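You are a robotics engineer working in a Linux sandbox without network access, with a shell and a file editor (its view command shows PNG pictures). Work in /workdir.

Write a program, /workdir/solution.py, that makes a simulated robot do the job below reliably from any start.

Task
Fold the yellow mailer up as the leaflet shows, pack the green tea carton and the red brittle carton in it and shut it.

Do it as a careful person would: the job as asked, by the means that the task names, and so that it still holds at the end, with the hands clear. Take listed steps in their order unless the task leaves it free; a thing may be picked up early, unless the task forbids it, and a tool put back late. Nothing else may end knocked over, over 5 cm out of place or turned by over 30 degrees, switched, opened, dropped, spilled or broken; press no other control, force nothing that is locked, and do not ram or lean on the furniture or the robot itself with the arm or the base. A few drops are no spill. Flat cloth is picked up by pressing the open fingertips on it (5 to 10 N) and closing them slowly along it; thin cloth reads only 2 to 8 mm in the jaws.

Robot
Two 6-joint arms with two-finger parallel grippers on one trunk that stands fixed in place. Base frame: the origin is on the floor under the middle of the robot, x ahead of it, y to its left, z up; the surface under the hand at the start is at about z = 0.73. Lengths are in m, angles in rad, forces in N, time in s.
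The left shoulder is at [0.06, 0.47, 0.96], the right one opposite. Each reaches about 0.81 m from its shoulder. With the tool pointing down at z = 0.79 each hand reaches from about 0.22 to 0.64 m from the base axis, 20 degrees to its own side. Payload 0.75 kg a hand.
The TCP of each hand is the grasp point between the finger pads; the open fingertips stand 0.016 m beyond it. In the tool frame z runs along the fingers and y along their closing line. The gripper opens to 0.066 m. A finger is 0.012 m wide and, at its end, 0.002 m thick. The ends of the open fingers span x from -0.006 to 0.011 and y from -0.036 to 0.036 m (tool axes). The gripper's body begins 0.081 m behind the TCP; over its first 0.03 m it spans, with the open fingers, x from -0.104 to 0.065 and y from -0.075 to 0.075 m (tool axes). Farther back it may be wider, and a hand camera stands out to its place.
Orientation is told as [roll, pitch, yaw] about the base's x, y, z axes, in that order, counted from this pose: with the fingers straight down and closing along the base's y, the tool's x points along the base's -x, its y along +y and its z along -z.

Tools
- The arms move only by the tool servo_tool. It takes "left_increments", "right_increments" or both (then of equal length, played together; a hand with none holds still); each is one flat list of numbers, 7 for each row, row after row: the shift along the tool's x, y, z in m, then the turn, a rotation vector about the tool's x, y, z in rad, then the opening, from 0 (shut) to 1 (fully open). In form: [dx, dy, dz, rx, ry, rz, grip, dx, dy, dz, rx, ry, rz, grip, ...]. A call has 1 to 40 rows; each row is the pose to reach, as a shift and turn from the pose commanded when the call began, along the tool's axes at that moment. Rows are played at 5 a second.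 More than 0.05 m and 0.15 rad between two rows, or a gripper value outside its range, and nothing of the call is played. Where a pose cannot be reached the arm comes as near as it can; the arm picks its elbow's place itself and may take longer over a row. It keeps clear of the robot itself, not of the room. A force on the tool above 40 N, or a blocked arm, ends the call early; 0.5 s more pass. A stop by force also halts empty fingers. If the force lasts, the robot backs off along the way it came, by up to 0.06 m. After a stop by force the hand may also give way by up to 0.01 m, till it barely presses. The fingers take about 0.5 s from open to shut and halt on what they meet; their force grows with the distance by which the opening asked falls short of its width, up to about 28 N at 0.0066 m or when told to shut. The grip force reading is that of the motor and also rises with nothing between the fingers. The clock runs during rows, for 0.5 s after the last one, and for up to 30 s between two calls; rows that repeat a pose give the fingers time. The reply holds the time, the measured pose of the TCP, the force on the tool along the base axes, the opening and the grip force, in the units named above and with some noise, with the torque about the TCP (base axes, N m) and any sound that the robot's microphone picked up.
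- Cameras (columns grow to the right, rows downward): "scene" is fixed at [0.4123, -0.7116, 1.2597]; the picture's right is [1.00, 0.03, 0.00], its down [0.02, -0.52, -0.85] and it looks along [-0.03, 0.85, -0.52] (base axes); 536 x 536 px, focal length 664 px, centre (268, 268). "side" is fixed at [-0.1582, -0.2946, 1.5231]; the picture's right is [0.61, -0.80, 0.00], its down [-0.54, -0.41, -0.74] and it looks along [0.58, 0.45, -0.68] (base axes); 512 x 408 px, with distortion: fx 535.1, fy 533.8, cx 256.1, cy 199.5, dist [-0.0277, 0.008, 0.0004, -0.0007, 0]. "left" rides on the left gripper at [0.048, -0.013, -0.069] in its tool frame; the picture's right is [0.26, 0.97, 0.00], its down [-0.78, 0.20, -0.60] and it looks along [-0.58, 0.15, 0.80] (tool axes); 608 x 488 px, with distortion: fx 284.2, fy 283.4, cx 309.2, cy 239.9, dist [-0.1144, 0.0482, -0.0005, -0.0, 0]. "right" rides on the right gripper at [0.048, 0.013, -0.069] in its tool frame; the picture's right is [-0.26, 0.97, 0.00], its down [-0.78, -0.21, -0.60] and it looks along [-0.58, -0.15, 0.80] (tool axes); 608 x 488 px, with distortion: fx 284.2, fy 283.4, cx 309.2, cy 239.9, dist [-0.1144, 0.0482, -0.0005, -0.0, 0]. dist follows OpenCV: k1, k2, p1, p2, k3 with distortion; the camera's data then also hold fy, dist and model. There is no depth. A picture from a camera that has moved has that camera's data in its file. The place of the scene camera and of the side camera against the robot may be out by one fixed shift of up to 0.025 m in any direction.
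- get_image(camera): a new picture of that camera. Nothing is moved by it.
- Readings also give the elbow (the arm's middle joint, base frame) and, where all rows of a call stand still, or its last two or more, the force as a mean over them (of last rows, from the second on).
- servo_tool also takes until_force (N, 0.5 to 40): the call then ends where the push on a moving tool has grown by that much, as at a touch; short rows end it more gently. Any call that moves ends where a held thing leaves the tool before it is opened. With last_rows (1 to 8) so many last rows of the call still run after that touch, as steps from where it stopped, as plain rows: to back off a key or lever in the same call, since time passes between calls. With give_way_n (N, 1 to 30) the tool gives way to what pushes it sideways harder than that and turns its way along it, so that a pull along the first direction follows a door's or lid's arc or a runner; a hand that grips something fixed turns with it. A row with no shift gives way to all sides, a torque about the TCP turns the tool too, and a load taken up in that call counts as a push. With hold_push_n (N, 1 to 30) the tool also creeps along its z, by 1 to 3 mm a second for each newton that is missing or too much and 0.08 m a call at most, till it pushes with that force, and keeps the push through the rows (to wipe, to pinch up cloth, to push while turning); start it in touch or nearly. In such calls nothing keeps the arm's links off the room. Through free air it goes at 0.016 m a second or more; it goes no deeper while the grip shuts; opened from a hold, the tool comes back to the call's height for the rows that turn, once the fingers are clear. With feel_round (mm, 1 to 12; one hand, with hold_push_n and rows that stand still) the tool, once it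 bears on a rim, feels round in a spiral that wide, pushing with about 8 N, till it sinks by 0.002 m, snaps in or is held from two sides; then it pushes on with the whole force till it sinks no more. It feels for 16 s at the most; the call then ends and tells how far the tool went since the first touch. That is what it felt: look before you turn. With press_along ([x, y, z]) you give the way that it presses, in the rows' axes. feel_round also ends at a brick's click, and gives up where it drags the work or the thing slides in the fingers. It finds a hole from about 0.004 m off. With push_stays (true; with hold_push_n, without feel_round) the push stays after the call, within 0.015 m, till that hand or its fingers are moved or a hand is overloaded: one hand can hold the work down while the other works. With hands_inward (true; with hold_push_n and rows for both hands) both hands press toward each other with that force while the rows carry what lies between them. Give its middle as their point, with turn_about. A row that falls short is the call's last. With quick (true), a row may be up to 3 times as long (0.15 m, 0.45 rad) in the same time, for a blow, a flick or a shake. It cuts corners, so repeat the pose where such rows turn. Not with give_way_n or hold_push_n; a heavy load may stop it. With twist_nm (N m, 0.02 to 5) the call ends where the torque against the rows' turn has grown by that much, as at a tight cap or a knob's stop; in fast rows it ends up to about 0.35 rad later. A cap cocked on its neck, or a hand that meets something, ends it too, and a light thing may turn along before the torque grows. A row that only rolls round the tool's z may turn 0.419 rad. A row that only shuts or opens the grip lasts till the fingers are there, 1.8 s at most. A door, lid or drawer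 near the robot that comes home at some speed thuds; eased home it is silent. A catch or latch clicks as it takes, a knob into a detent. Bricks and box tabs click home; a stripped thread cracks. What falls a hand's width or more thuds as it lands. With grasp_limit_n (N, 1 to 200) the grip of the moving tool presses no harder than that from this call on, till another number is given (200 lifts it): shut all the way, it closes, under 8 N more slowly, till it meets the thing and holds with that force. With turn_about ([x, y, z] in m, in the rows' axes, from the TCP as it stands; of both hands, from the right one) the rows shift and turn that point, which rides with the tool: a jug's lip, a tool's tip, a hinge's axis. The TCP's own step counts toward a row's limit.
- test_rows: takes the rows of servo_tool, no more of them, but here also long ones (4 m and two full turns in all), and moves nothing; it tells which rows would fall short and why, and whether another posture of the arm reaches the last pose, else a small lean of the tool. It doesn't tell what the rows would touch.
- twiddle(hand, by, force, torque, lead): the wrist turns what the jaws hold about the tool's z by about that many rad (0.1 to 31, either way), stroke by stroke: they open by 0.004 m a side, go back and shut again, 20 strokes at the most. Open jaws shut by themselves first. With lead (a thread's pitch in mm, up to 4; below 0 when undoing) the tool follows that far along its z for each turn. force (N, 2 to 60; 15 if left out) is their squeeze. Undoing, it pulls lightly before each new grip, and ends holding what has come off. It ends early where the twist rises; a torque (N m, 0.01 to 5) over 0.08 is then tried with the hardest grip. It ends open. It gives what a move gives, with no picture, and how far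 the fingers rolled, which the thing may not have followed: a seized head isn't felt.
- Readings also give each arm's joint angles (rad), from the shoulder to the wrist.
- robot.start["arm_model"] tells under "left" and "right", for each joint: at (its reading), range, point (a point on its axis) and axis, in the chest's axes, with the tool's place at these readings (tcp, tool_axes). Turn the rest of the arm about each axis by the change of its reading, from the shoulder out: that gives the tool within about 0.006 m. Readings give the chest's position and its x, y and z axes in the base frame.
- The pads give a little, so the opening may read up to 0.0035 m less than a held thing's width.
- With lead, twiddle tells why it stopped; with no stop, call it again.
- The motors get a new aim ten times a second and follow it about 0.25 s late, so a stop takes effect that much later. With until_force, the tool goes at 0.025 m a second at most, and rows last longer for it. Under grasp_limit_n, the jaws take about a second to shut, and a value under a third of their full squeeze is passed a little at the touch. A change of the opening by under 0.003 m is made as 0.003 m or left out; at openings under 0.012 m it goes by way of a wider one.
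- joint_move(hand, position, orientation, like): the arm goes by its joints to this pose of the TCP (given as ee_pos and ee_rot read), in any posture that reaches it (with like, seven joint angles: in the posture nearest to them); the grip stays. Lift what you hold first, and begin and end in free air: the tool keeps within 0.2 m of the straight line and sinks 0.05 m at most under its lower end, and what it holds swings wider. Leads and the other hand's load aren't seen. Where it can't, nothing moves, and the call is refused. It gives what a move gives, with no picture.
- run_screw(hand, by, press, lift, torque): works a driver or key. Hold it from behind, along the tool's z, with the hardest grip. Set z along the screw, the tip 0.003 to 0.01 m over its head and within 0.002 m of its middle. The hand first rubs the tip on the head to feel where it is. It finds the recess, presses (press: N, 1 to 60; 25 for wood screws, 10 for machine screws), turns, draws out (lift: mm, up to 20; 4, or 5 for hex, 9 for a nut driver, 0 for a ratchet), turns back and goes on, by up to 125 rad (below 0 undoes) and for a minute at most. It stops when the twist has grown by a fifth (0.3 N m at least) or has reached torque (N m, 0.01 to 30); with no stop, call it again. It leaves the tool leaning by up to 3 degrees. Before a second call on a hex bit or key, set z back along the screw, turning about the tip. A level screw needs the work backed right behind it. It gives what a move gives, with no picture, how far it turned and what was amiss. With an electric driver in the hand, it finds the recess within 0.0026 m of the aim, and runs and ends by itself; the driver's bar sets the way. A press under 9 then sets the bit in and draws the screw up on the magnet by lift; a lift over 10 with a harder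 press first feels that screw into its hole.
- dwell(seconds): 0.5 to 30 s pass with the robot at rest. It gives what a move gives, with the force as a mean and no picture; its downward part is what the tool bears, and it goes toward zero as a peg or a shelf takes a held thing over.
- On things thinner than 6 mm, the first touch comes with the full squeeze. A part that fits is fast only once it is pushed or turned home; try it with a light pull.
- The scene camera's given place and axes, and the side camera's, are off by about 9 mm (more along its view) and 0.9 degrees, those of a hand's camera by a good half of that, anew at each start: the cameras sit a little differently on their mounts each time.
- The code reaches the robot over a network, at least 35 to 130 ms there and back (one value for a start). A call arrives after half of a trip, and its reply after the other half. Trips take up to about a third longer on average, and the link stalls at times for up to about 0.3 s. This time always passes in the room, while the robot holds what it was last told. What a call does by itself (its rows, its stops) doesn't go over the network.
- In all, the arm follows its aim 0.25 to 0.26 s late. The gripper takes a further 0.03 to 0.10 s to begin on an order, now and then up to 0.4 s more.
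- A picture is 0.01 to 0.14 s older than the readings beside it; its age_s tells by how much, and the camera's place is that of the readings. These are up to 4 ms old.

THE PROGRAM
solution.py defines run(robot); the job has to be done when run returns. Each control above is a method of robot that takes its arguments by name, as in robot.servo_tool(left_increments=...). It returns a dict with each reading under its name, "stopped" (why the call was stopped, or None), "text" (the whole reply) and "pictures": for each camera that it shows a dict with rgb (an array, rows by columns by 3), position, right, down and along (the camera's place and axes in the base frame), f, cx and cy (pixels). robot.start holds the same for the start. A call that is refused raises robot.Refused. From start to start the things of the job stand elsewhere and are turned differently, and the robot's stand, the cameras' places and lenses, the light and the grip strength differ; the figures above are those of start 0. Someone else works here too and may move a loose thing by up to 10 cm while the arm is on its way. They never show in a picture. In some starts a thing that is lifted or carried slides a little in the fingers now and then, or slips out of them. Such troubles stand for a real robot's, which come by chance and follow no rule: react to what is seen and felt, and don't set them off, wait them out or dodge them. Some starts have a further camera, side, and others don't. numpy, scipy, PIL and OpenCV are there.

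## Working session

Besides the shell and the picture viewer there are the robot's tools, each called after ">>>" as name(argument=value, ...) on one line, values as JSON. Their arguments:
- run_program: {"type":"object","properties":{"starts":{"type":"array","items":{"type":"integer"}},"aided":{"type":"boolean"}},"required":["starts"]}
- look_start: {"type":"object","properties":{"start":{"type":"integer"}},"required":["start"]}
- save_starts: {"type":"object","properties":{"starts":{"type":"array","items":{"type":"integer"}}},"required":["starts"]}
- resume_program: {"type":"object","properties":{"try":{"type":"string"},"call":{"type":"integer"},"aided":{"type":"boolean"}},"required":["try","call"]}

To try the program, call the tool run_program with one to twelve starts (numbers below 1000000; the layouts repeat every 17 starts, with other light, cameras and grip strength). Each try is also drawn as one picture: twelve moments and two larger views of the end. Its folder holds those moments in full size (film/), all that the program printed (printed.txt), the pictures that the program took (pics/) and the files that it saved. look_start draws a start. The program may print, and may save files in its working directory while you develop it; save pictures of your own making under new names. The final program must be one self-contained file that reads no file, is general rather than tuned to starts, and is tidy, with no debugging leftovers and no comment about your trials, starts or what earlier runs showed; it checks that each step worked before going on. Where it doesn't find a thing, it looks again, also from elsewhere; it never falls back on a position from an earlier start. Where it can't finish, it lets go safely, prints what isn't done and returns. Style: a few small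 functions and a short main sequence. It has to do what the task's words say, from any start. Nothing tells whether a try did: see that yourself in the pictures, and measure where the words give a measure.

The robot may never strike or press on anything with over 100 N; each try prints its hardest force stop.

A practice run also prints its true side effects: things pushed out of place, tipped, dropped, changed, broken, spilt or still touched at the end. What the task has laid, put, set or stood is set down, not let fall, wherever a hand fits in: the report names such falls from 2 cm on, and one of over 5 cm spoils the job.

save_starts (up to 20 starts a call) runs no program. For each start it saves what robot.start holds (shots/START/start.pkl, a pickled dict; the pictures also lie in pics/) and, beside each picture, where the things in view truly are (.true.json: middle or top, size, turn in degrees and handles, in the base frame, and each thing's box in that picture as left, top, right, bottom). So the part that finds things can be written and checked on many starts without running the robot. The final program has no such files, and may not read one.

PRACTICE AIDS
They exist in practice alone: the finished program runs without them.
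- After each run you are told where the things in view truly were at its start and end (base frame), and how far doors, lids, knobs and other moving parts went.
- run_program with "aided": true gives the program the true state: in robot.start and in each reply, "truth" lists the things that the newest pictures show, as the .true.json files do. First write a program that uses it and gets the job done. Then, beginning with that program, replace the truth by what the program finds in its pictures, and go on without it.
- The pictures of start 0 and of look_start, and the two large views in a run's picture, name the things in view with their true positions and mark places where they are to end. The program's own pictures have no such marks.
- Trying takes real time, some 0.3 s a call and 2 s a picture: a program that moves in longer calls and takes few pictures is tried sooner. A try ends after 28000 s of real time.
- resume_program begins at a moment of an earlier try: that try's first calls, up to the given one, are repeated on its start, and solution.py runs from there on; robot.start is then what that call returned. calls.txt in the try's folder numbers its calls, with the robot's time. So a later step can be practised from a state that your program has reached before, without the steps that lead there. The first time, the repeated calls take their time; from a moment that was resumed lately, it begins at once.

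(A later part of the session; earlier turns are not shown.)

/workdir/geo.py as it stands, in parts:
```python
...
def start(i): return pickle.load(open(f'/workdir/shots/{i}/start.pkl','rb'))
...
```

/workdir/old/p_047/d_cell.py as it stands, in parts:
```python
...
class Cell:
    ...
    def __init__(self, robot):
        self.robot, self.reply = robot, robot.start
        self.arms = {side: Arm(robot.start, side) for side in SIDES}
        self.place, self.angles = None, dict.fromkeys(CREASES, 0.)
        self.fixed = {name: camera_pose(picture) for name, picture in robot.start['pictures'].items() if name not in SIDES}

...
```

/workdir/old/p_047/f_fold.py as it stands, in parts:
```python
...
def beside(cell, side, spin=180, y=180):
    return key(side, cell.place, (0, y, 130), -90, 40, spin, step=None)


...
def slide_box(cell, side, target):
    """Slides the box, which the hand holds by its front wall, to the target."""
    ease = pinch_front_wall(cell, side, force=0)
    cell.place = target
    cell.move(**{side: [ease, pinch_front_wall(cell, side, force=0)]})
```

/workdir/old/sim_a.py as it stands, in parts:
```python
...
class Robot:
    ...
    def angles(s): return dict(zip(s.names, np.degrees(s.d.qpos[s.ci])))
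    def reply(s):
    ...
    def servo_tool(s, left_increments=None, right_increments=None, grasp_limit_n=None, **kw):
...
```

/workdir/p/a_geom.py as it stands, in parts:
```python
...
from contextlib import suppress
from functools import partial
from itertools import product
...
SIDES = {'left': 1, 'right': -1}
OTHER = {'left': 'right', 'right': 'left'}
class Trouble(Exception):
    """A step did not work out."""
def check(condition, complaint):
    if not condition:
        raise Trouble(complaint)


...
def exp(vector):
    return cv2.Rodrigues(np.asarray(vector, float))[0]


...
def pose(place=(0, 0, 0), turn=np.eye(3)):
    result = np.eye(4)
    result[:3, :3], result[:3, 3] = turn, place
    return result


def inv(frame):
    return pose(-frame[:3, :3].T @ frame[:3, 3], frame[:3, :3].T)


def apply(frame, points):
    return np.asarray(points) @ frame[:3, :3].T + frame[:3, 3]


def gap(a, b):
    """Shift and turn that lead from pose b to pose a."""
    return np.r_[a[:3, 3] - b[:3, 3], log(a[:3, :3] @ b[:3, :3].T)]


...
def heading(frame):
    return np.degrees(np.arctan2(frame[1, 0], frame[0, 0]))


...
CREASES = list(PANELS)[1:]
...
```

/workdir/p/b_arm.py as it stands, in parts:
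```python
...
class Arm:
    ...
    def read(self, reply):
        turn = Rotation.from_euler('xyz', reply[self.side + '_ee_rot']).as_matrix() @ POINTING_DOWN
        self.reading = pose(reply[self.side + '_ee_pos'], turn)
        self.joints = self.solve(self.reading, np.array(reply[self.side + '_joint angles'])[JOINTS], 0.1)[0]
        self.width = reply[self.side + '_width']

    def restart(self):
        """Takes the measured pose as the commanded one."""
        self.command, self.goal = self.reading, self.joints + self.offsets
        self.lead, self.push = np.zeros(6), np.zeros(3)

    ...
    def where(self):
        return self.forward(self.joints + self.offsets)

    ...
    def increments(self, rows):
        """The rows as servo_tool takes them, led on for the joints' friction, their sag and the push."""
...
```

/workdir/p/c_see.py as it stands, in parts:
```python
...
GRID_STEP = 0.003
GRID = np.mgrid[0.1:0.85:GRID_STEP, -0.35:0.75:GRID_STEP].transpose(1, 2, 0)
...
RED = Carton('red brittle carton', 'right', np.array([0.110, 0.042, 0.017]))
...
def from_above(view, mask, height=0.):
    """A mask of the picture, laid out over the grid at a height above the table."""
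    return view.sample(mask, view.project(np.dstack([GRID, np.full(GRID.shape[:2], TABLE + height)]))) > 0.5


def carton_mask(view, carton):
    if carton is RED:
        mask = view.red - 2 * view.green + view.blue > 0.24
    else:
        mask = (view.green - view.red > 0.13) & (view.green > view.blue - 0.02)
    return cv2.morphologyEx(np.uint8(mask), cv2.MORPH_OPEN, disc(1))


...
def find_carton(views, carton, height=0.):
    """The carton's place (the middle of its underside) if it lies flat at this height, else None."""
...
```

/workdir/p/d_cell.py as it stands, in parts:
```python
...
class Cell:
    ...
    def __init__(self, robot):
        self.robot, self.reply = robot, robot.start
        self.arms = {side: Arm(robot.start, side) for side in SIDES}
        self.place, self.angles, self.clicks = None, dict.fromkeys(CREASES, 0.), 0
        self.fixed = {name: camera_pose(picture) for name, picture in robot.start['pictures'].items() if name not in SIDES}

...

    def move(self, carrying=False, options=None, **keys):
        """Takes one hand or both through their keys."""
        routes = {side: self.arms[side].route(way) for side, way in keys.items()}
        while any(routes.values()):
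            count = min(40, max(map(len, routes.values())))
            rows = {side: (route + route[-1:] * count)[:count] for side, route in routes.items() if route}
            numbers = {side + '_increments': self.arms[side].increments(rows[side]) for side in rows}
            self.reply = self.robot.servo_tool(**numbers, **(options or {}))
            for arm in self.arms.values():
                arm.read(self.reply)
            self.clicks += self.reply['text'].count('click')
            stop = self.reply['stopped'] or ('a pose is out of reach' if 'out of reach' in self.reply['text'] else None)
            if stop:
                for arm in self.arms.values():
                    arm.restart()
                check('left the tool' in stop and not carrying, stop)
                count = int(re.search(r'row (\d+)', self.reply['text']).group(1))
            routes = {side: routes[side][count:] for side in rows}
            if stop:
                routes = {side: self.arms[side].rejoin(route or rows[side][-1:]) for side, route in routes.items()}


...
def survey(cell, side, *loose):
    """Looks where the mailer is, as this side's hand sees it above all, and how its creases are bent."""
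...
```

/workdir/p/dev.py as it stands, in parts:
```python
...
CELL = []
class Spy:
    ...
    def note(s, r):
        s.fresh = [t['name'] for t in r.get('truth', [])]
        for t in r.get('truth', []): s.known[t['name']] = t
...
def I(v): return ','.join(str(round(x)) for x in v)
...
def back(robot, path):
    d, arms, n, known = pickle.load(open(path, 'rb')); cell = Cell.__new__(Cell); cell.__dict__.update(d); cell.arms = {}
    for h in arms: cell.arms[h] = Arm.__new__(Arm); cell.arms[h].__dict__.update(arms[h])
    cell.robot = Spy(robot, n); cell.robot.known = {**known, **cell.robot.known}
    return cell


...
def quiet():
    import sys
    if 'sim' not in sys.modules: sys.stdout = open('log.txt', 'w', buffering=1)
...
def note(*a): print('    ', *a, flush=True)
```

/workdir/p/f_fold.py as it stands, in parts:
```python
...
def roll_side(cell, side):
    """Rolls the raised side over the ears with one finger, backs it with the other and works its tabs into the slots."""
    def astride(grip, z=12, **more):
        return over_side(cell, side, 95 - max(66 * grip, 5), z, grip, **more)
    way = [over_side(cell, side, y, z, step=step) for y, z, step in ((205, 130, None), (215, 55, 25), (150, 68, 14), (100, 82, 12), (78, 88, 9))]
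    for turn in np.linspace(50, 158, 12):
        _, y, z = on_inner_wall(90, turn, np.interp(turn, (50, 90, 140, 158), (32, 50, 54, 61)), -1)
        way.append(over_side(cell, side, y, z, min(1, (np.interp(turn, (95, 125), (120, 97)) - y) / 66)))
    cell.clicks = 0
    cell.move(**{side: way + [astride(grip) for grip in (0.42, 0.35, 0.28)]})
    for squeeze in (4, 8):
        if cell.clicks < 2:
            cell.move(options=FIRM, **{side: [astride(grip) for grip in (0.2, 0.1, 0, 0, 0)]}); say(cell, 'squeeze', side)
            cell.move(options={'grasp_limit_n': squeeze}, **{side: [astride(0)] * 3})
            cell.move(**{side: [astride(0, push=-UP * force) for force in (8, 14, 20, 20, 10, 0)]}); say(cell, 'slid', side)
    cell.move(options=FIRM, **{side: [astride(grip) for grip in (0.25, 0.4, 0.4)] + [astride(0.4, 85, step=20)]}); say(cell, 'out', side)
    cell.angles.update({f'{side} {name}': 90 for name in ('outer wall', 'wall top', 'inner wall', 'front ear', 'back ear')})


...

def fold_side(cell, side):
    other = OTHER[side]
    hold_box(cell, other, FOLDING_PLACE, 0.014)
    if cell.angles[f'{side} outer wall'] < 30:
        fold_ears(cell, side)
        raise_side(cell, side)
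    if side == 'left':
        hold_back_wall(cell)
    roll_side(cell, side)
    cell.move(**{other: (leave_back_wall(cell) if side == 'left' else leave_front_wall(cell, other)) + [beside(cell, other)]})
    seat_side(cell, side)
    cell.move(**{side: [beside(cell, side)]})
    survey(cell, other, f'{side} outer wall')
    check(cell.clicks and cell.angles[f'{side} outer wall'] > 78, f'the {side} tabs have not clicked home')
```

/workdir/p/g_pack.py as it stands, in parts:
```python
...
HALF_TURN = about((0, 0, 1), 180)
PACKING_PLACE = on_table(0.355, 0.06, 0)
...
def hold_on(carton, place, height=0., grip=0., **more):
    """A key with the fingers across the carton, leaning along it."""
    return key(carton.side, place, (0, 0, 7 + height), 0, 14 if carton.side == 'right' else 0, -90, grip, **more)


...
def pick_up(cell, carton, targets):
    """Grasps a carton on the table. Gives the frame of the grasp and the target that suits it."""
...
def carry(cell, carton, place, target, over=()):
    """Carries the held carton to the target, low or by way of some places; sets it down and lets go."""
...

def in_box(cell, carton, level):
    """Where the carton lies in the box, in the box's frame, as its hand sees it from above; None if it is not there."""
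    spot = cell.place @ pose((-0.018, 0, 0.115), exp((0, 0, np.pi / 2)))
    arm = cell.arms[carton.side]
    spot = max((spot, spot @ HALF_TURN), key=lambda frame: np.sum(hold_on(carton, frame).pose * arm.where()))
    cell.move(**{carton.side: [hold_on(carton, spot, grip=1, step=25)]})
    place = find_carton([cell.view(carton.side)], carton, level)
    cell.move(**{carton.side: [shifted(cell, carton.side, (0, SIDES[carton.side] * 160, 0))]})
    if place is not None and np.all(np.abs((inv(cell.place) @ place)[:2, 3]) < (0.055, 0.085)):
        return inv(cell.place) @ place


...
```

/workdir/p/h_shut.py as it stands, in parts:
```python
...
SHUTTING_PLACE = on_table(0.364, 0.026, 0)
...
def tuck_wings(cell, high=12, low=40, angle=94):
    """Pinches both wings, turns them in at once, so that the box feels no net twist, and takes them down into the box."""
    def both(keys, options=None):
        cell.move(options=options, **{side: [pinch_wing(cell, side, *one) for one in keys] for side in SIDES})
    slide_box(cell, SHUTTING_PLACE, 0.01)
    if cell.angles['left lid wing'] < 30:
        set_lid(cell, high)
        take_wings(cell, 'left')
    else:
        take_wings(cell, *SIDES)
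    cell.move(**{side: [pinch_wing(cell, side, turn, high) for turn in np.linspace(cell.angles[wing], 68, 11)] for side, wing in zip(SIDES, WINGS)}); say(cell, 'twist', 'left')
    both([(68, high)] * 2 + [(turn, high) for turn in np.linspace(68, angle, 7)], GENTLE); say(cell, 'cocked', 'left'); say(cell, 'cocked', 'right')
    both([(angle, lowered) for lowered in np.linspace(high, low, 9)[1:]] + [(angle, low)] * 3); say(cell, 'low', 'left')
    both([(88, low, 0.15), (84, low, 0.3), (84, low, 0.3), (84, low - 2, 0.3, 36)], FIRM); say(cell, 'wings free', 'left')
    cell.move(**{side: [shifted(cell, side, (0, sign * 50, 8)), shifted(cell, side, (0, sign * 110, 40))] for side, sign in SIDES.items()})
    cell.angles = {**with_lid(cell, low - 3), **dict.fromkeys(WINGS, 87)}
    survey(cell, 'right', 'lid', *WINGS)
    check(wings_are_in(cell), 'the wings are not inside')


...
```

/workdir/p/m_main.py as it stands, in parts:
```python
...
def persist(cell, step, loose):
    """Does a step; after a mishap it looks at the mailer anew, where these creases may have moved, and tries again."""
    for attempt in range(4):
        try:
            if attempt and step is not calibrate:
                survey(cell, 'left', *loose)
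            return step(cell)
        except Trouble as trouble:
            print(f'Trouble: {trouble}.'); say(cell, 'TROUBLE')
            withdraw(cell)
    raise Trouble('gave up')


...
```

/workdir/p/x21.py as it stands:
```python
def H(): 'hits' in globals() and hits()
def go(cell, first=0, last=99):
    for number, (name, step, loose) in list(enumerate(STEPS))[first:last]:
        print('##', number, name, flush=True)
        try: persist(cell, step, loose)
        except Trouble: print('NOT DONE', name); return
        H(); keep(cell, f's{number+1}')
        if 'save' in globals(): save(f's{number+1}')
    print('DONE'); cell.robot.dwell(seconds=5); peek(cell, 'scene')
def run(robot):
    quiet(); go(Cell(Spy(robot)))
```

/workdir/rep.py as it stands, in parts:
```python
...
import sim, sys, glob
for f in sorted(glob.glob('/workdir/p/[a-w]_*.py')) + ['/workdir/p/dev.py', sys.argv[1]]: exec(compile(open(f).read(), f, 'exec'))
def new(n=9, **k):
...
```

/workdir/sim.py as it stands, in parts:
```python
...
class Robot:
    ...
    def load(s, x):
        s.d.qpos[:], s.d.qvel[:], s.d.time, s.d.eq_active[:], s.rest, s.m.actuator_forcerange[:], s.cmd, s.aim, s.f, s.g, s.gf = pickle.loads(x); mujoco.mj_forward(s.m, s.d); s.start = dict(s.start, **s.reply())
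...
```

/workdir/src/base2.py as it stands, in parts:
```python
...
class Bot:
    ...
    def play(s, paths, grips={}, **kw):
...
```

```bash
cd /workdir && cat > p/x22.py <<'E'
import glob
def resume(robot, pattern):
    for path in sorted(glob.glob('/workdir/runs/' + pattern + '.state')):
        if abs(pickle.load(open(path, 'rb'))[0]['reply']['t'] - robot.start['t']) < .02:
            print('from', path); cell = back(robot, path); CELL.append(cell); return cell, int(path.split('/s')[-1].split('.')[0])
def run(robot):
    quiet(); cell, first = resume(robot, '0[4-9]*/s[0-9]*'); go(cell, first)
E
grep -n "STATE s12" runs/048_start*/log.txt; grep -n "CELL" p/*.py | grep -v dev.py; ./mkp p/x21.py p/x22.py; python3 - <<'E'
import pickle
for k in (17,22,29):
    d = pickle.load(open(f'/workdir/runs/048_start{k}/s12.state','rb')); print(d[0]['reply']['t'], d[2])
E
sed -n '356,360p' runs/048_start22/calls.txt | cut -c1-120
```

```text
runs/048_start17/log.txt:115:STATE s12 at call 282
runs/048_start22/log.txt:155:STATE s12 at call 358
runs/048_start29/log.txt:110:STATE s12 at call 279
p/x22.py:5:            print('from', path); cell = back(robot, path); CELL.append(cell); return cell, int(path.split('/s')[-1].split('.')[0])
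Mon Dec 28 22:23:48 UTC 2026
531.7 282
699.3 358
551.3 279
356 699.5 s get_image
357 699.6 s get_image
358 699.7 s get_image
359 710.4 s servo_tool
360 715.3 s servo_tool
```

```bash
cd /workdir && sed -i "s/if abs(pickle.load(open(path, 'rb'))\[0\]\['reply'\]\['t'\] - robot.start\['t'\]) < .02:/if -.05 < robot.start['t'] - pickle.load(open(path, 'rb'))[0]['reply']['t'] < 1.2:/; s/ CELL.append(cell);//" p/x22.py && sed -i 's/^def go(cell, first=0, last=99):/def go(cell, first=0, last=99):\n    CELL[:] = [cell]/' p/x21.py && sed -i "s#'0\[4-9\]\*/s\[0-9\]\*'#'048*/s12'#" p/x22.py && cat p/x22.py && ./mkp p/x21.py p/x22.py
```

```text
import glob
def resume(robot, pattern):
    for path in sorted(glob.glob('/workdir/runs/' + pattern + '.state')):
        if -.05 < robot.start['t'] - pickle.load(open(path, 'rb'))[0]['reply']['t'] < 1.2:
            print('from', path); cell = back(robot, path); return cell, int(path.split('/s')[-1].split('.')[0])
def run(robot):
    quiet(); cell, first = resume(robot, '048*/s12'); go(cell, first)
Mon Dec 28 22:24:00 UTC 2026
```

>>> resume_program(try="048_start22", call=358, aided=true)

```text
start 22: the program ran to its end; ended at 802 s after 40 calls; force stops 0; side effects: none; picture: runs/049_start22/film.png
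truly, at the start (base frame, m): yellow mailer middle [0.274, 0.15, 0.731], turned -122.0 degrees; green tea carton middle [0.24, 0.523, 0.739], turned 169.0 degrees; yellow mailer inside top [0.278, 0.148, 0.733], turned -122.0 degrees; red brittle carton middle [0.3, -0.122, 0.738], turned 178.0 degrees; yellow mailer right back ear middle [0.287, 0.006, 0.731], turned to 0.0 degrees (shut 90.0, open 0.0); yellow mailer right outer wall middle [0.207, 0.043, 0.731], turned to -0.0 degrees (shut 90.0, open 0.0); yellow mailer right wall top middle [0.188, 0.013, 0.731], turned to 0.0 degrees (shut 90.0, open 0.0); yellow mailer right lid wing middle [0.368, -0.034, 0.731], turned to 0.0 degrees (shut 90.0, open 0.0); yellow mailer back wall middle [0.35, 0.102, 0.731], turned to -0.0 degrees (shut 90.0, open 0.0); yellow mailer right inner wall middle [0.17, -0.017, 0.731], turned to 0.0 degrees (shut 90.0, open 0.0); yellow mailer lid middle [0.424, 0.056, 0.731], turned to -0.0 degrees (shut 90.0, open 0.0); yellow mailer right front ear middle [0.139, 0.099, 0.731], turned to -0.0 degrees (shut 90.0, open 0.0); yellow mailer front wall middle [0.199, 0.197, 0.731], turned to 0.0 degrees (shut 90.0, open 0.0); yellow mailer tuck flap middle [0.495, 0.012, 0.731], turned to -0.0 degrees (shut 90.0, open 0.0); yellow mailer left back ear middle [0.41, 0.201, 0.731], turned to 0.0 degrees (shut 90.0, open 0.0); yellow mailer left lid wing middle [0.48, 0.146, 0.731], turned to -0.0 degrees (shut 90.0, open 0.0)
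truly, at the end (base frame, m): yellow mailer middle [0.367, 0.027, 0.731], turned -89.0 degrees; yellow mailer left wall top middle [0.365, 0.117, 0.796], turned to 93.8 degrees (shut 90.0, open 0.0); yellow mailer right wall top middle [0.369, -0.064, 0.796], turned to 93.5 degrees (shut 90.0, open 0.0); banded mug middle [0.339, -0.274, 0.77], turned -174.0 degrees; yellow mailer left outer wall middle [0.365, 0.12, 0.764], turned to 89.6 degrees (shut 90.0, open 0.0); yellow mailer left lid wing middle [0.366, 0.109, 0.772], turned to 89.0 degrees (shut 90.0, open 0.0); yellow mailer right outer wall middle [0.369, -0.067, 0.764], turned to 89.6 degrees (shut 90.0, open 0.0); yellow mailer right lid wing middle [0.369, -0.056, 0.772], turned to 89.0 degrees (shut 90.0, open 0.0); yellow mailer left inner wall middle [0.365, 0.113, 0.764], turned to 85.6 degrees (shut 90.0, open 0.0); yellow mailer right inner wall middle [0.369, -0.06, 0.764], turned to 85.9 degrees (shut 90.0, open 0.0); brass spoon middle [0.44, -0.27, 0.744], turned -90.0 degrees; banded cup middle [0.232, -0.274, 0.762], turned -174.0 degrees; spoon rest middle [0.461, -0.271, 0.735], turned -90.0 degrees; yellow mailer lid middle [0.367, 0.027, 0.796], turned to 89.2 degrees (shut 90.0, open 0.0); brass spoon middle [0.482, -0.27, 0.744], turned -90.0 degrees; banded mug middle [0.339, -0.366, 0.77], turned 177.0 degrees
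truly, parts that move: yellow mailer right back ear turns from 90 (shut) to 0 (open) degrees: 0 at the start, -8.3 to 155.7 on the way, 89.5 at the end; yellow mailer right outer wall turns from 90 (shut) to 0 (open) degrees: -0 at the start, -0 to 90.4 on the way, 89.6 at the end; yellow mailer right wall top turns from 90 (shut) to 0 (open) degrees: 0 at the start, -0.5 to 93.5 on the way, 93.5 at the end; yellow mailer right lid wing turns from 90 (shut) to 0 (open) degrees: 0 at the start, -18.8 to 89 on the way, 89 at the end; yellow mailer back wall turns from 90 (shut) to 0 (open) degrees: -0 at the start, -0.1 to 140.2 on the way, 91.2 at the end; yellow mailer right inner wall turns from 90 (shut) to 0 (open) degrees: 0 at the start, 0 to 109.6 on the way, 85.9 at the end; yellow mailer lid turns from 90 (shut) to 0 (open) degrees: -0 at the start, -2.6 to 89.2 on the way, 89.2 at the end; yellow mailer right front ear turns from 90 (shut) to 0 (open) degrees: -0 at the start, -53 to 151 on the way, 89.5 at the end
```

```bash
cd /workdir; ./lg 049_start22 12 14
```

```text
## 12 shut the lid
359 t704 side pinch err -2,-3,1 w2 F -5,3,5 | 365,27 0 | FW? 90 BW 90 TF 61 LFE 90 LBE 90 LOW 90 LWT 87 LIW 93 RFE? 90 RBE? 90 ROW? 90 RWT 89 RIW? 90
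360 t712 lid down err -2,-2,3 w2 F 3,0,0 | 366,26 0 tilt 1 | lid 77 LWT 96 LIW 84 LLW -16 RWT 94 RLW -19
361 t716 lid up err -2,-1,2 w2 F -6,2,4 | 363,30 -1 | lid 13 LLW 0.6 RLW -7.4
365   SEE 180 0.70 364,32,-1 moved -1,4,-1 vs 0,2,0 RLW 0(-7)
366 t723 pinched err -1,-1,3 w2 F -5,-7,2 | 364,30 -1 | RIW 86 RLW -0.6
367 t725 handed err -1,-2,1 w47 F 6,-1,-6 | 364,30 -1 | LWT 94 LLW -2.3
368 t734 pinched err -1,0,1 w2 F -4,3,2 | 363,30 -1 | LLW 0.5
369 t738 twist err -2,0,1 w2 F -3,6,4 | 363,30 -1 | LLW 67 RLW 67
370 t740 cocked err 6,10,1 w5 F -4,12,4 | 371,30 -1 | TF 56 LLW 83 RLW 83
370 t740 cocked err 6,-9,3 w5 F -4,-15,3 | 371,30 -1 | 
371 t743 low err 5,6,1 w5 F 2,1,4 | 372,30 -1 | lid 40 LLW 88 RLW 88
372 t744 wings free err 1,0,2 w19 F 1,-4,-6 | 371,29 -1 | TF 54
377   SEE 124 0.76 371,31,0 moved 7,-1,0 vs 0,2,1 TF 54
379 t760 backed err -2,-1,-3 w0 F 10,-5,-6 | 371,29 -1 | 
380 t764 bent err 2,-1,4 w46 F 5,8,-1 | 372,29 0 | lid 45 TF 120
381 t767 in err 1,-3,-1 w39 F -1,2,3 | 372,28 0 | lid 63
382 t768 in err 4,-3,2 w42 F 0,2,5 | 372,28 0 | lid 67
388   SEE 111 0.62 370,30,1 moved -2,-1,1 vs 2,2,0 TF 93(104)
390 t786 pressed err 0,-2,-1 w0 F 1,2,5 | 368,27 1 | lid 89 TF 91
396   SEE 199 0.74 368,29,1 moved -1,-1,0 vs 1,2,0 TF 82(90) RIW 86
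DONE
398 t792 peek  | 367,27 1 | 
```

View /workdir/runs/049_start22/film.png

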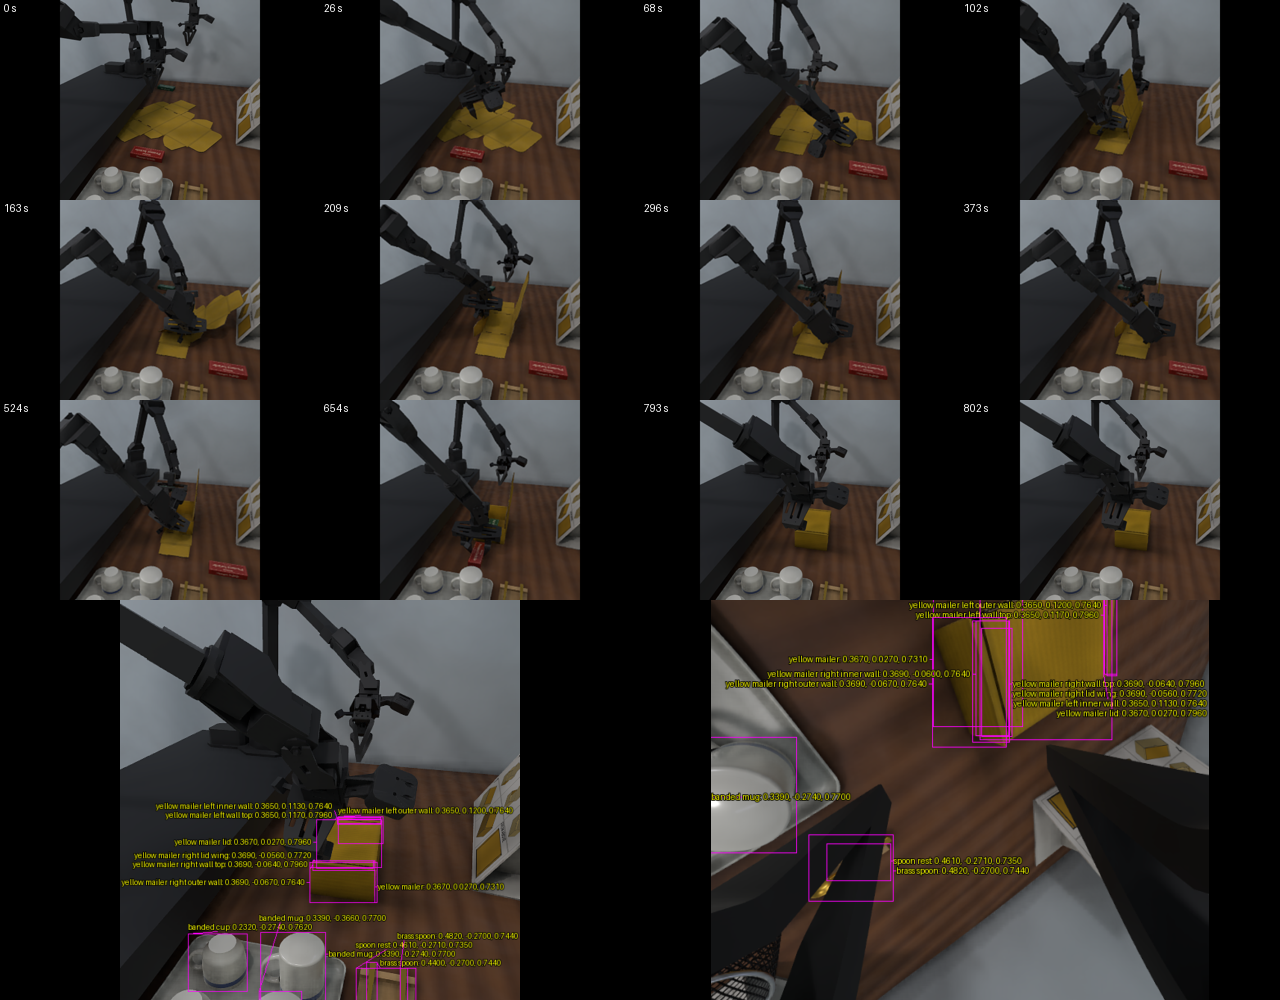

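```bash
cd /workdir && cat p/c_see.py; grep -h "TEXT" runs/048_start*/log.txt | cut -c1-150 | sed -E 's/^TEXT [0-9]+ //' | sort | uniq -c | sort -rn | head -20; grep -h "in box" runs/048_start*/log.txt
```

```text
# ---------------------------------------------------------------- seeing the mailer

NAMES = list(PANELS)
Edges = namedtuple('Edges', 'panel points outward joins')
Fit = namedtuple('Fit', 'score share place angles cameras information')


def lineage(name):
    return lineage(PANELS[name].parent) + [name] if name else []


def sides_of(outline):
    """Start, end and outward normal of each side of an outline."""
    starts = np.array(outline, float)
    ends = np.roll(starts, -1, axis=0)
    turning = np.sign(np.sum(starts[:, 0] * ends[:, 1] - starts[:, 1] * ends[:, 0]))
    return starts, ends, unit(ends - starts)[:, ::-1] * (turning, -turning)


def make_edges(spacing=4):
    """Points along the panels' outlines and the floor's slots, with the panel that each is joined to."""
    slots = [[(a * 18, b * 84.3), (a * 41.3, b * 84.3), (a * 41.3, b * 89.2), (a * 18, b * 89.2)]
             for a in (1, -1) for b in (1, -1)]
    loops = [(index, panel.outline, 1) for index, panel in enumerate(PANELS.values())] + [(0, slot, -1) for slot in slots]
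    found = []
    for index, outline, sign in loops:
        for start, end, normal in zip(*sides_of(outline)):
            count = int(np.linalg.norm(end - start) / spacing)
            for point in start + np.outer((np.arange(count) + 0.5) / max(count, 1), end - start):
                beyond = [other for other, panel in enumerate(PANELS.values())
                          if cv2.pointPolygonTest(np.float32(panel.outline), tuple(point + 0.7 * normal), False) > 0]
                joins = -2 if sign < 0 else beyond[0] if beyond else -1
                found.append((index, np.r_[point, BOARD / 2] / 1000, np.r_[sign * normal, 0], joins))
    return Edges(*map(np.array, zip(*found)))


EDGES = make_edges()
HULLS = [sides_of(cv2.convexHull(np.float32(panel.outline))[:, 0] / 1000) for panel in PANELS.values()]
HANGS_ON = np.array([[crease in lineage(name) for crease in CREASES] for name in NAMES])


def first_hit(frames, eye, points):
    """Along the ray to each point: how far behind the point the first panel lies, and which it is."""
    parts = np.full((len(NAMES), len(points)), np.inf)
    for name, frame in frames.items():
        index = NAMES.index(name)
        starts, _, normals = HULLS[index]
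        origin, rays = apply(inv(frame), eye), (points - eye) @ frame[:3, :3]
        part = (BOARD / 2000 - origin[2]) / (rays[:, 2] + 1e-12)
        spots = origin[:2] + part[:, None] * rays[:, :2]
        inside = (spots @ normals.T < np.sum(starts * normals, axis=1)).all(axis=1) & (part > 0)
        parts[index, inside] = part[inside]
    behind = (parts.min(axis=0) - 1) * np.linalg.norm(points - eye, axis=1)
    return behind, np.where(np.isfinite(behind), parts.argmin(axis=0), -3)


def disc(radius):
    return cv2.getStructuringElement(cv2.MORPH_ELLIPSE, (2 * radius + 1, 2 * radius + 1))


class View:
    """A picture, what its pixels show, the pose of its camera and the doubt in that pose."""

    def __init__(self, picture, frame, doubt):
        self.frame, self.doubt = frame, np.repeat(doubt, 3)
        self.focal = np.array([picture['f'], picture.get('fy', picture['f'])])
        self.centre, self.distortion = np.array([picture['cx'], picture['cy']]), picture.get('dist', [0] * 5)
        rgb = np.float32(picture['rgb'])
        smooth = cv2.GaussianBlur(rgb, (0, 0), 1.2)
        self.red, self.green, self.blue = np.moveaxis(smooth / (smooth.sum(axis=2, keepdims=True) + 12), 2, 0)
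        self.yellow = (self.green - self.blue > 0.17) & (self.red > self.green - 0.06)
        grey = np.uint8((np.abs(self.red - self.blue) < 0.11) & (np.abs(self.red - self.green) < 0.1))
        self.hidden = cv2.dilate(cv2.morphologyEx(grey, cv2.MORPH_OPEN, disc(5)), disc(4)) > 0
        self.votes = np.float32(2 * self.yellow - 1) * ~self.hidden
        yellowness = cv2.GaussianBlur(rgb[..., 1] - rgb[..., 2], (0, 0), 0.8)
        weight = cv2.dilate(np.uint8(self.yellow), disc(2)) * ~self.hidden / (cv2.dilate(yellowness, disc(3)).clip(0) + 15)
        self.slopes = np.dstack([cv2.Sobel(yellowness, -1, *way) / 4 * weight for way in ((1, 0), (0, 1))])

    def project(self, points, frame=None):
        """Pixels of points in the base frame; far outside the picture for those not ahead of the camera."""
        local = apply(inv(self.frame if frame is None else frame), points)
        flat = local[..., :2] / np.maximum(local[..., 2:], 1e-4)
        square = np.sum(flat ** 2, axis=-1, keepdims=True).clip(0, 4)
        k1, k2, p1, p2, _ = self.distortion
        flat = flat * (1 + k1 * square + k2 * square ** 2 + 2 * flat.clip(-2, 2) @ [[p2], [p1]]) + square * [p2, p1]
        return (flat * self.focal + self.centre).clip(-9000, 9000)

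    def sample(self, image, pixels, outside=0):
        pixels = np.float32(pixels)
        return cv2.remap(np.float32(image) if image.dtype == bool else image, pixels.reshape(-1, *pixels.shape[-2:]),
                         None, cv2.INTER_LINEAR, borderValue=outside).reshape(*pixels.shape[:-1], *image.shape[2:])

    def cover(self, frames, camera):
        """The yellow area that the panels cover in the picture, less the other area (square cm)."""
        mask = np.zeros(self.votes.shape, np.uint8)
        for name, frame in frames.items():
            rim = EDGES.points[(EDGES.panel == NAMES.index(name)) & (EDGES.joins != -2)]
            cv2.fillPoly(mask, [np.int32(self.project(apply(frame, rim), camera).round())], 1)
        return self.votes[mask > 0].sum() * (100 * np.linalg.norm(frames['floor'][:3, 3] - camera[:3, 3]) / self.focal[0]) ** 2

    def outline(self, frames, camera):
        """The mailer's edges that the camera should show: panel, place, outward direction and more."""
        eye = camera[:3, 3]
        edges = Edges(*(column[np.isin(EDGES.panel, [NAMES.index(name) for name in frames])] for column in EDGES))
        every = np.array([frames.get(name, np.zeros((4, 4))) for name in NAMES])
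        stack = every[edges.panel]
        points = np.einsum('nij,nj->ni', stack[:, :3, :3], edges.points) + stack[:, :3, 3]
        outward, faces = np.einsum('nij,nj->ni', stack[:, :3, :3], edges.outward), stack[:, :3, 2]
        rays, along = unit(points - eye), np.cross(faces, outward)
        across, facing = unit(np.cross(along, rays)), np.sum(faces * rays, axis=1)
        across *= np.sign(np.sum(across * outward, axis=1))[:, None]
        behind, met = first_hit(frames, eye, points + 0.0035 * across)
        crease = edges.joins >= 0
        shown = (first_hit(frames, eye, points - 0.0015 * outward)[0] > -0.002) & (np.abs(facing) > 0.1)
        shown &= (edges.joins == -2) | (behind > 0.003)
        shown &= ~crease | (facing * np.sum(every[edges.joins, :3, 2] * rays, axis=1) < 0)
        points = points + BOARD / 2000 * np.where(crease[:, None], across, -np.sign(facing)[:, None] * faces)
        either = (met >= 0) & (edges.joins != -2) & (crease | (np.sum(outward * rays, axis=1) > -0.2))
        shown &= self.sample(self.hidden, self.project(points, camera), 1) < 0.1
        return [column[shown] for column in (edges.panel, points, across, along, either)]

    def match(self, frames, camera, reach):
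        """Seeks each edge within reach (m) in the picture.

        Gives the panels, the points, how the pixel miss changes as a point moves, the miss, the pixels
        per metre, each edge's weight and how clearly it was found.
        """
        panels, points, across, along, either = self.outline(frames, camera)
        if not len(points):
            return panels, points, points, *np.zeros((4, 0))
        pixels = self.project(points, camera)
        change = np.stack([self.project(points + step, camera) - pixels for step in np.eye(3) * 1e-4], axis=2) / 1e-4
        tangent = np.einsum('nij,nj->ni', change, along)
        normal = unit(tangent)[:, ::-1] * (1, -1)
        scale = np.einsum('ni,nij,nj->n', normal, change, across)
        normal, scale = normal * np.sign(scale)[:, None], np.abs(scale)
        window = np.clip(reach * scale, 1.5, 45)[:, None]
        steps = np.arange(-1.3 * window.max() - 1, 1.3 * window.max() + 1, 0.6)
        slopes = self.sample(self.slopes, pixels[:, None] + steps[:, None] * normal[:, None])
        drop = -np.sum(slopes * normal[:, None], axis=2)
        drop = np.where(either[:, None], np.abs(drop), drop.clip(0)) * (drop / (np.linalg.norm(slopes, axis=2) + 1e-6)) ** 6
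        peaks = (drop >= np.roll(drop, 1, axis=1)) & (drop >= np.roll(drop, -1, axis=1))
        clear = peaks * np.clip((drop - 0.03) / np.where(either, 0.08, 0.2)[:, None], 0, 1) * np.exp(-(steps / window) ** 2)
        best, rows = (clear * (1 + drop)).argmax(axis=1).clip(1, len(steps) - 2), np.arange(len(points))
        before, peak, after = (drop[rows, best + side] for side in (-1, 0, 1))
        miss = steps[best] + 0.3 * np.clip((before - after) / np.minimum(before - 2 * peak + after, -1e-6), -1, 1)
        weight = np.minimum(1, np.linalg.norm(tangent, axis=1) * 0.004 / 6)
        return panels, points, np.einsum('ni,nij->nj', normal, change), miss, scale, weight, clear[rows, best]


def rate(views, cameras, frames, reach):
    """How well the pictures bear out the mailer's edges, and the share of them that is found."""
    matches = [view.match(frames, camera, reach) for view, camera in zip(views, cameras)]
    found, sought = sum(match[5] @ match[6] for match in matches), sum(match[5].sum() for match in matches)
    return found - 0.3 * sought, found / (sought + 5)


def fit(views, place, angles, doubt, reaches, unknown=()):
    """Fits the mailer's place, its creases and the cameras' poses to the edges in the views.

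    The doubt is that of the place (6 numbers) and of the creases; panels on unknown creases are left out.
    """
    spread = np.concatenate([doubt] + [view.doubt for view in views])
    state, first = np.zeros(len(spread)), len(doubt)

    def model():
        bent = {name: angles[name] + np.degrees(change) for name, change in zip(CREASES, state[6:])}
        frames = panel_frames(moved(place, state[:6]), bent)
        cameras = [moved(view.frame, change) for view, change in zip(views, state[first:].reshape(-1, 6))]
        return bent, frames, {name: frames[name] for name in NAMES if not set(lineage(name)) & set(unknown)}, cameras
    for reach in reaches:
        _, frames, known, cameras = model()
        hinges = np.array([apply(frames[name], np.r_[PANELS[name].hinge, BOARD / 2] / 1000) for name in CREASES])
        axes = np.array([frames[name][:3, :3] @ PANELS[name].axis for name in CREASES])
        blocks = []
        for index, (view, camera) in enumerate(zip(views, cameras)):
            panels, points, sense, miss, scale, weight, clear = view.match(known, camera, reach)
            rows = np.zeros((len(points), len(state)))
            rows[:, :6] = np.c_[sense, np.cross(points - frames['floor'][:3, 3], sense)]
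            rows[:, 6:first] = np.einsum('ni,nci->nc', sense, np.cross(axes, points[:, None] - hinges)) * HANGS_ON[panels]
            rows[:, first + 6 * index:][:, :6] = -np.c_[sense, np.cross(points - camera[:3, 3], sense)]
            noise = np.hypot(0.4, scale * reach / 4)
            blocks.append((rows / noise[:, None], miss / noise, weight * np.sqrt(clear) / 3))
        rows, misses, weights = (np.concatenate(column) for column in zip(*blocks))
        change = np.zeros(len(state))
        for _ in range(6):
            weighted = rows.T * weights / (1 + (misses - rows @ change) ** 2)
            information = weighted @ rows + np.diag(spread ** -2.)
            change = np.linalg.solve(information, weighted @ misses - state / spread ** 2)
        state += change
    bent, frames, known, cameras = model()
    score, share = rate(views, cameras, known, 0.002)
    return Fit(score - np.sum((state / spread) ** 2) / 2, share, frames['floor'], bent, cameras, information)


def seek(views, angles):
    """The place on the table at which the mailer, folded as it is, covers the most yellow."""
    lattice = np.mgrid[-117:290:18, -225:226:18].reshape(2, -1).T
    points = []
    for name, frame in panel_frames(np.eye(4), angles).items():
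        starts, _, normals = HULLS[NAMES.index(name)]
        inside = (lattice / 1000 @ normals.T < np.sum(starts * normals, axis=1)).all(axis=1)
        points += list(apply(frame, np.pad(lattice[inside] / 1000, ((0, 0), (0, 1)))))
    best = (0, 0.36, 0.14, 0)
    for shifts, turns in ((np.linspace(-0.18, 0.18, 19), np.arange(-90, 91, 10)), (np.linspace(-0.02, 0.02, 9), np.arange(-10, 11, 2))):
        spots = np.array([(best[1] + x, best[2] + y, 0) for x in shifts for y in shifts])
        found = []
        for degrees in best[3] + turns:
            spread = spots[:, None] + apply(on_table(0, 0, degrees), points)
            cover = sum(view.sample(view.votes, view.project(spread)).mean(axis=1) for view in views)
            found.append((cover.max(), *spots[cover.argmax(), :2], degrees))
        best = max(found)
    check(best[0] > 0.1, 'the mailer is not in sight')
    return on_table(*best[1:])


# ---------------------------------------------------------------- seeing the table and the cartons

GRID_STEP = 0.003
GRID = np.mgrid[0.1:0.85:GRID_STEP, -0.35:0.75:GRID_STEP].transpose(1, 2, 0)
Carton = namedtuple('Carton', 'name side size')
RED = Carton('red brittle carton', 'right', np.array([0.110, 0.042, 0.017]))
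GREEN = Carton('green tea carton', 'left', np.array([0.105, 0.044, 0.019]))


def from_above(view, mask, height=0.):
    """A mask of the picture, laid out over the grid at a height above the table."""
    return view.sample(mask, view.project(np.dstack([GRID, np.full(GRID.shape[:2], TABLE + height)]))) > 0.5


def carton_mask(view, carton):
    if carton is RED:
        mask = view.red - 2 * view.green + view.blue > 0.24
    else:
        mask = (view.green - view.red > 0.13) & (view.green > view.blue - 0.02)
    return cv2.morphologyEx(np.uint8(mask), cv2.MORPH_OPEN, disc(1))


def carton_corners(carton, place):
    return apply(place, np.mgrid[-0.5:1, -0.5:1, 0:2].reshape(3, -1).T * carton.size)


def fit_carton(view, carton, mask, place):
    """Fits the carton's silhouette to the patch of its colour. Gives the mean miss (m) and the place."""
    corners = view.project(carton_corners(carton, place))
    near = cv2.fillConvexPoly(np.zeros_like(mask), cv2.convexHull(np.int32(corners)), 1)
    count, labels = cv2.connectedComponents(mask)
    pixels = np.argwhere(np.isin(labels, np.unique(labels[(near & mask) > 0])))[:, ::-1]
    if len(pixels) < 40:
        return np.inf, place
    ways = np.array([(np.cos(turn), np.sin(turn)) for turn in np.linspace(0, 2 * np.pi, 48, endpoint=False)])
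    outermost = pixels[(pixels @ ways.T).argmax(axis=0)]
    cut_off = view.sample(view.hidden, outermost + 3 * ways, 1) > 0.5
    scale = view.focal[0] / np.linalg.norm(place[:3, 3] - view.frame[:3, 3])

    def misses(change):
        model = view.project(carton_corners(carton, moved(place, np.r_[change[:2], 0, 0, 0, change[2]])))
        miss = (np.sum(outermost * ways, axis=1) + 0.5 - (model @ ways.T).max(axis=0)) / scale
        return np.where(cut_off, miss.clip(0), miss)
    change = least_squares(misses, np.zeros(3), x_scale=(1, 1, 20), loss='soft_l1', f_scale=0.001).x
    miss = np.abs(misses(change)).mean() + 0.006 * cut_off.mean() + 0.7 / scale
    return miss, moved(place, np.r_[change[:2], 0, 0, 0, change[2]])


def find_carton(views, carton, height=0.):
    """The carton's place (the middle of its underside) if it lies flat at this height, else None."""
    found = [(0.008, None)]
    for view in views:
        mask = carton_mask(view, carton)
        plan = cv2.morphologyEx(np.uint8(from_above(view, mask > 0, height + carton.size[2] / 2)), cv2.MORPH_CLOSE, disc(3))
        for contour in cv2.findContours(plan, cv2.RETR_EXTERNAL, cv2.CHAIN_APPROX_SIMPLE)[0]:
            middle, (width, length), degrees = cv2.minAreaRect(contour[..., ::-1].copy())
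            if 0.06 < max(width, length) * GRID_STEP < 0.17 and 0.025 < min(width, length) * GRID_STEP < 0.1:
                start = on_table(*GRID[0, 0] + np.array(middle) * GRID_STEP, degrees + 90 * (length > width))
                found.append(fit_carton(view, carton, mask, pose((0, 0, height)) @ start))
    return min(found, key=lambda candidate: candidate[0])[1]
      6 ['heard: click, click']
      1 ['stopped in row 8 (right hand): the held thing left the tool; the commanded pose is now the measured one']
      1 ['stopped in row 6 (right hand): the held thing left the tool; the commanded pose is now the measured one']
      1 ['stopped in row 15 (left hand): the held thing left the tool; the commanded pose is now the measured one']
      1 ['stopped in row 14 (left hand): the held thing left the tool; the commanded pose is now the measured one']
     in box ('0,14,3', 87)
     in box ('-9,-11,22', 88)
     in box ('1,-2,3', 91)
     in box ('-7,-1,22', 90)
     in box ('5,-4,3', 89)
     in box ('-10,-9,22', 92)
```

```bash
cd /workdir
python3 - <<'E'
def sub(f, a, b):
    s = open(f).read(); assert s.count(a) == 1, (f, a, s.count(a)); open(f, 'w').write(s.replace(a, b))
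sub('p/d_cell.py', """            numbers = {side + '_increments': self.arms[side].increments(rows[side]) for side in rows}
            self.reply = self.robot.servo_tool(**numbers, **(options or {}))
            for arm in self.arms.values():
                arm.read(self.reply)
            self.clicks += self.reply['text'].count('click')
            stop = self.reply['stopped'] or ('a pose is out of reach' if 'out of reach' in self.reply['text'] else None)
            if stop:
                for arm in self.arms.values():
                    arm.restart()
                check(""", """            stop = self.play(rows, options or {})
            if stop:
                check(""")
sub('p/d_cell.py', """    def move(self, carrying""", '''    def play(self, rows, options):
        """Plays rows for one hand or both. Gives why they were stopped, if they were."""
        earlier = {side: copy(arm) for side, arm in self.arms.items()}
        numbers = {side + '_increments': self.arms[side].increments(rows[side]) for side in rows}
        try:
            self.reply = self.robot.servo_tool(**numbers, **options)
        except self.robot.Refused as refusal:
            self.arms = earlier
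            raise Trouble(refusal) from refusal
        self.clicks += self.reply['text'].count('click')
        stop = self.reply['stopped'] or ('out of reach' in self.reply['text'] and 'a pose is out of reach')
        for arm in self.arms.values():
            arm.read(self.reply)
            if stop:
                arm.restart()
        return stop

    def move(self, carrying''')
sub('p/d_cell.py', "self.place, self.angles, self.clicks = None, dict.fromkeys(CREASES, 0.), 0", "self.place, self.angles = None, dict.fromkeys(CREASES, 0.)\n        self.clicks, self.attempt = 0, 0")
sub('p/a_geom.py', "from functools import partial", "from copy import copy\nfrom functools import partial")
sub('p/f_fold.py', "    cell.clicks = 0\n", "")
sub('p/f_fold.py', """def fold_side(cell, side):
    other = OTHER[side]
""", """def side_is_fast(cell, side):
    return cell.clicks > 0 and cell.angles[f'{side} outer wall'] > 78


def fold_side(cell, side):
    other = OTHER[side]
    if side_is_fast(cell, side):
        return
""")
sub('p/f_fold.py', "check(cell.clicks and cell.angles[f'{side} outer wall'] > 78,", "check(side_is_fast(cell, side),")
sub('p/m_main.py', """    for attempt in range(4):
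        try:
            if attempt and step""", """    cell.clicks = 0
    for cell.attempt in range(4):
        try:
            if cell.attempt and step""")
s = open('p/g_pack.py').read(); a = s.index('def in_box')
s = s[:a] + '''def in_box(cell, carton):
    """Whether the carton's hand, looking in from above, sees it inside the box."""
    side, arm = carton.side, cell.arms[carton.side]
    spot = cell.place @ pose((-0.018, 0, 0.115), exp((0, 0, np.pi / 2)))
    spot = max((spot, spot @ HALF_TURN), key=lambda frame: np.sum(hold_on(carton, frame).pose * arm.where()))
    aside = hold_on(carton, pose((0, SIDES[side] * 0.16, 0)) @ spot, grip=1, step=30)
    if np.linalg.norm(gap(arm.where(), spot)[:2]) > 0.05:
        cell.move(**{side: [aside._replace(step=None)]})
    cell.move(**{side: [hold_on(carton, spot, grip=1, step=25)]})
    view = cell.view(side)
    cell.move(**{side: [aside]})
    inside = np.all(np.abs((GRID - cell.place[:2, 3]) @ cell.place[:2, :2]) < (0.056, 0.086), axis=2)
    area = np.sum(inside & from_above(view, carton_mask(view, carton) > 0, 0.03)) * GRID_STEP ** 2; noteb(cell, view, carton, area)
    return area > 0.4 * carton.size[0] * carton.size[1]


def pack(cell, carton, level):
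    if not (cell.attempt and in_box(cell, carton)):
        slide_box(cell, PACKING_PLACE, 0.015)
        spot, sign = cell.place @ pose((-0.007, 0, level), exp((0, 0, np.pi / 2))), SIDES[carton.side]
        over = apply(cell.place, [(-0.02, sign * 0.175, 0.015), (-0.02, sign * 0.175, 0.085), (-0.018, 0, 0.085)])
        carry(cell, carton, *pick_up(cell, carton, [spot] if carton.side == 'right' else [spot, spot @ HALF_TURN]), over)
        check(in_box(cell, carton), f'the {carton.name} is not in the box')
    cell.move(left=[beside(cell, 'left')])
    survey(cell, 'left')
'''
open('p/g_pack.py', 'w').write(s)
sub('p/h_shut.py', "    slide_box(cell, SHUTTING_PLACE, 0.01)\n", "    slide_box(cell, SHUTTING_PLACE, 0.02)\n")
open('p/dev.py', 'a').write('''def noteb(cell, view, carton, area):
    place = find_carton([view], carton, .0216 if carton is RED else .0026)
    note('in box', f'{area / carton.size[0] / carton.size[1]:.2f}', place is not None and (I((inv(cell.place) @ place)[:3, 3] * 1000), round(heading(inv(cell.place) @ place))))
''')
E
cp old/sim_a.py /tmp/sim_a.py; (time python3 rep.py p/x21.py "new(9, mu=.8, kc=.018); cell.place=None; go(cell)" > /tmp/o.txt 2>&1); grep -v "SEE\|misfit" /tmp/o.txt | cut -c1-150 | grep "^##\|Trouble\|NOT\|DONE\|Error\|in box"
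```

```text
## 0 find the mailer
## 1 put the red carton aside
## 2 put the green carton aside
## 3 lift the lid
## 4 raise the front wall
## 5 raise the back wall
## 6 fold the left side
## 7 fold the right side
## 8 fetch the red carton
## 9 pack the green carton
     in box 0.92 ('-8,0,3', 90)
## 10 pack the red carton
     in box 0.99 ('-8,-2,22', 89)
## 11 fold the tuck flap
## 12 shut the lid
Trouble: the wings are not in the fingers.
Trouble: the front wall is not in the fingers.
Trouble: the front wall is not in the fingers.
Trouble: the front wall is not in the fingers.
NOT DONE shut the lid
real	3m18.774s
user	3m57.606s
sys	0m2.197s
```

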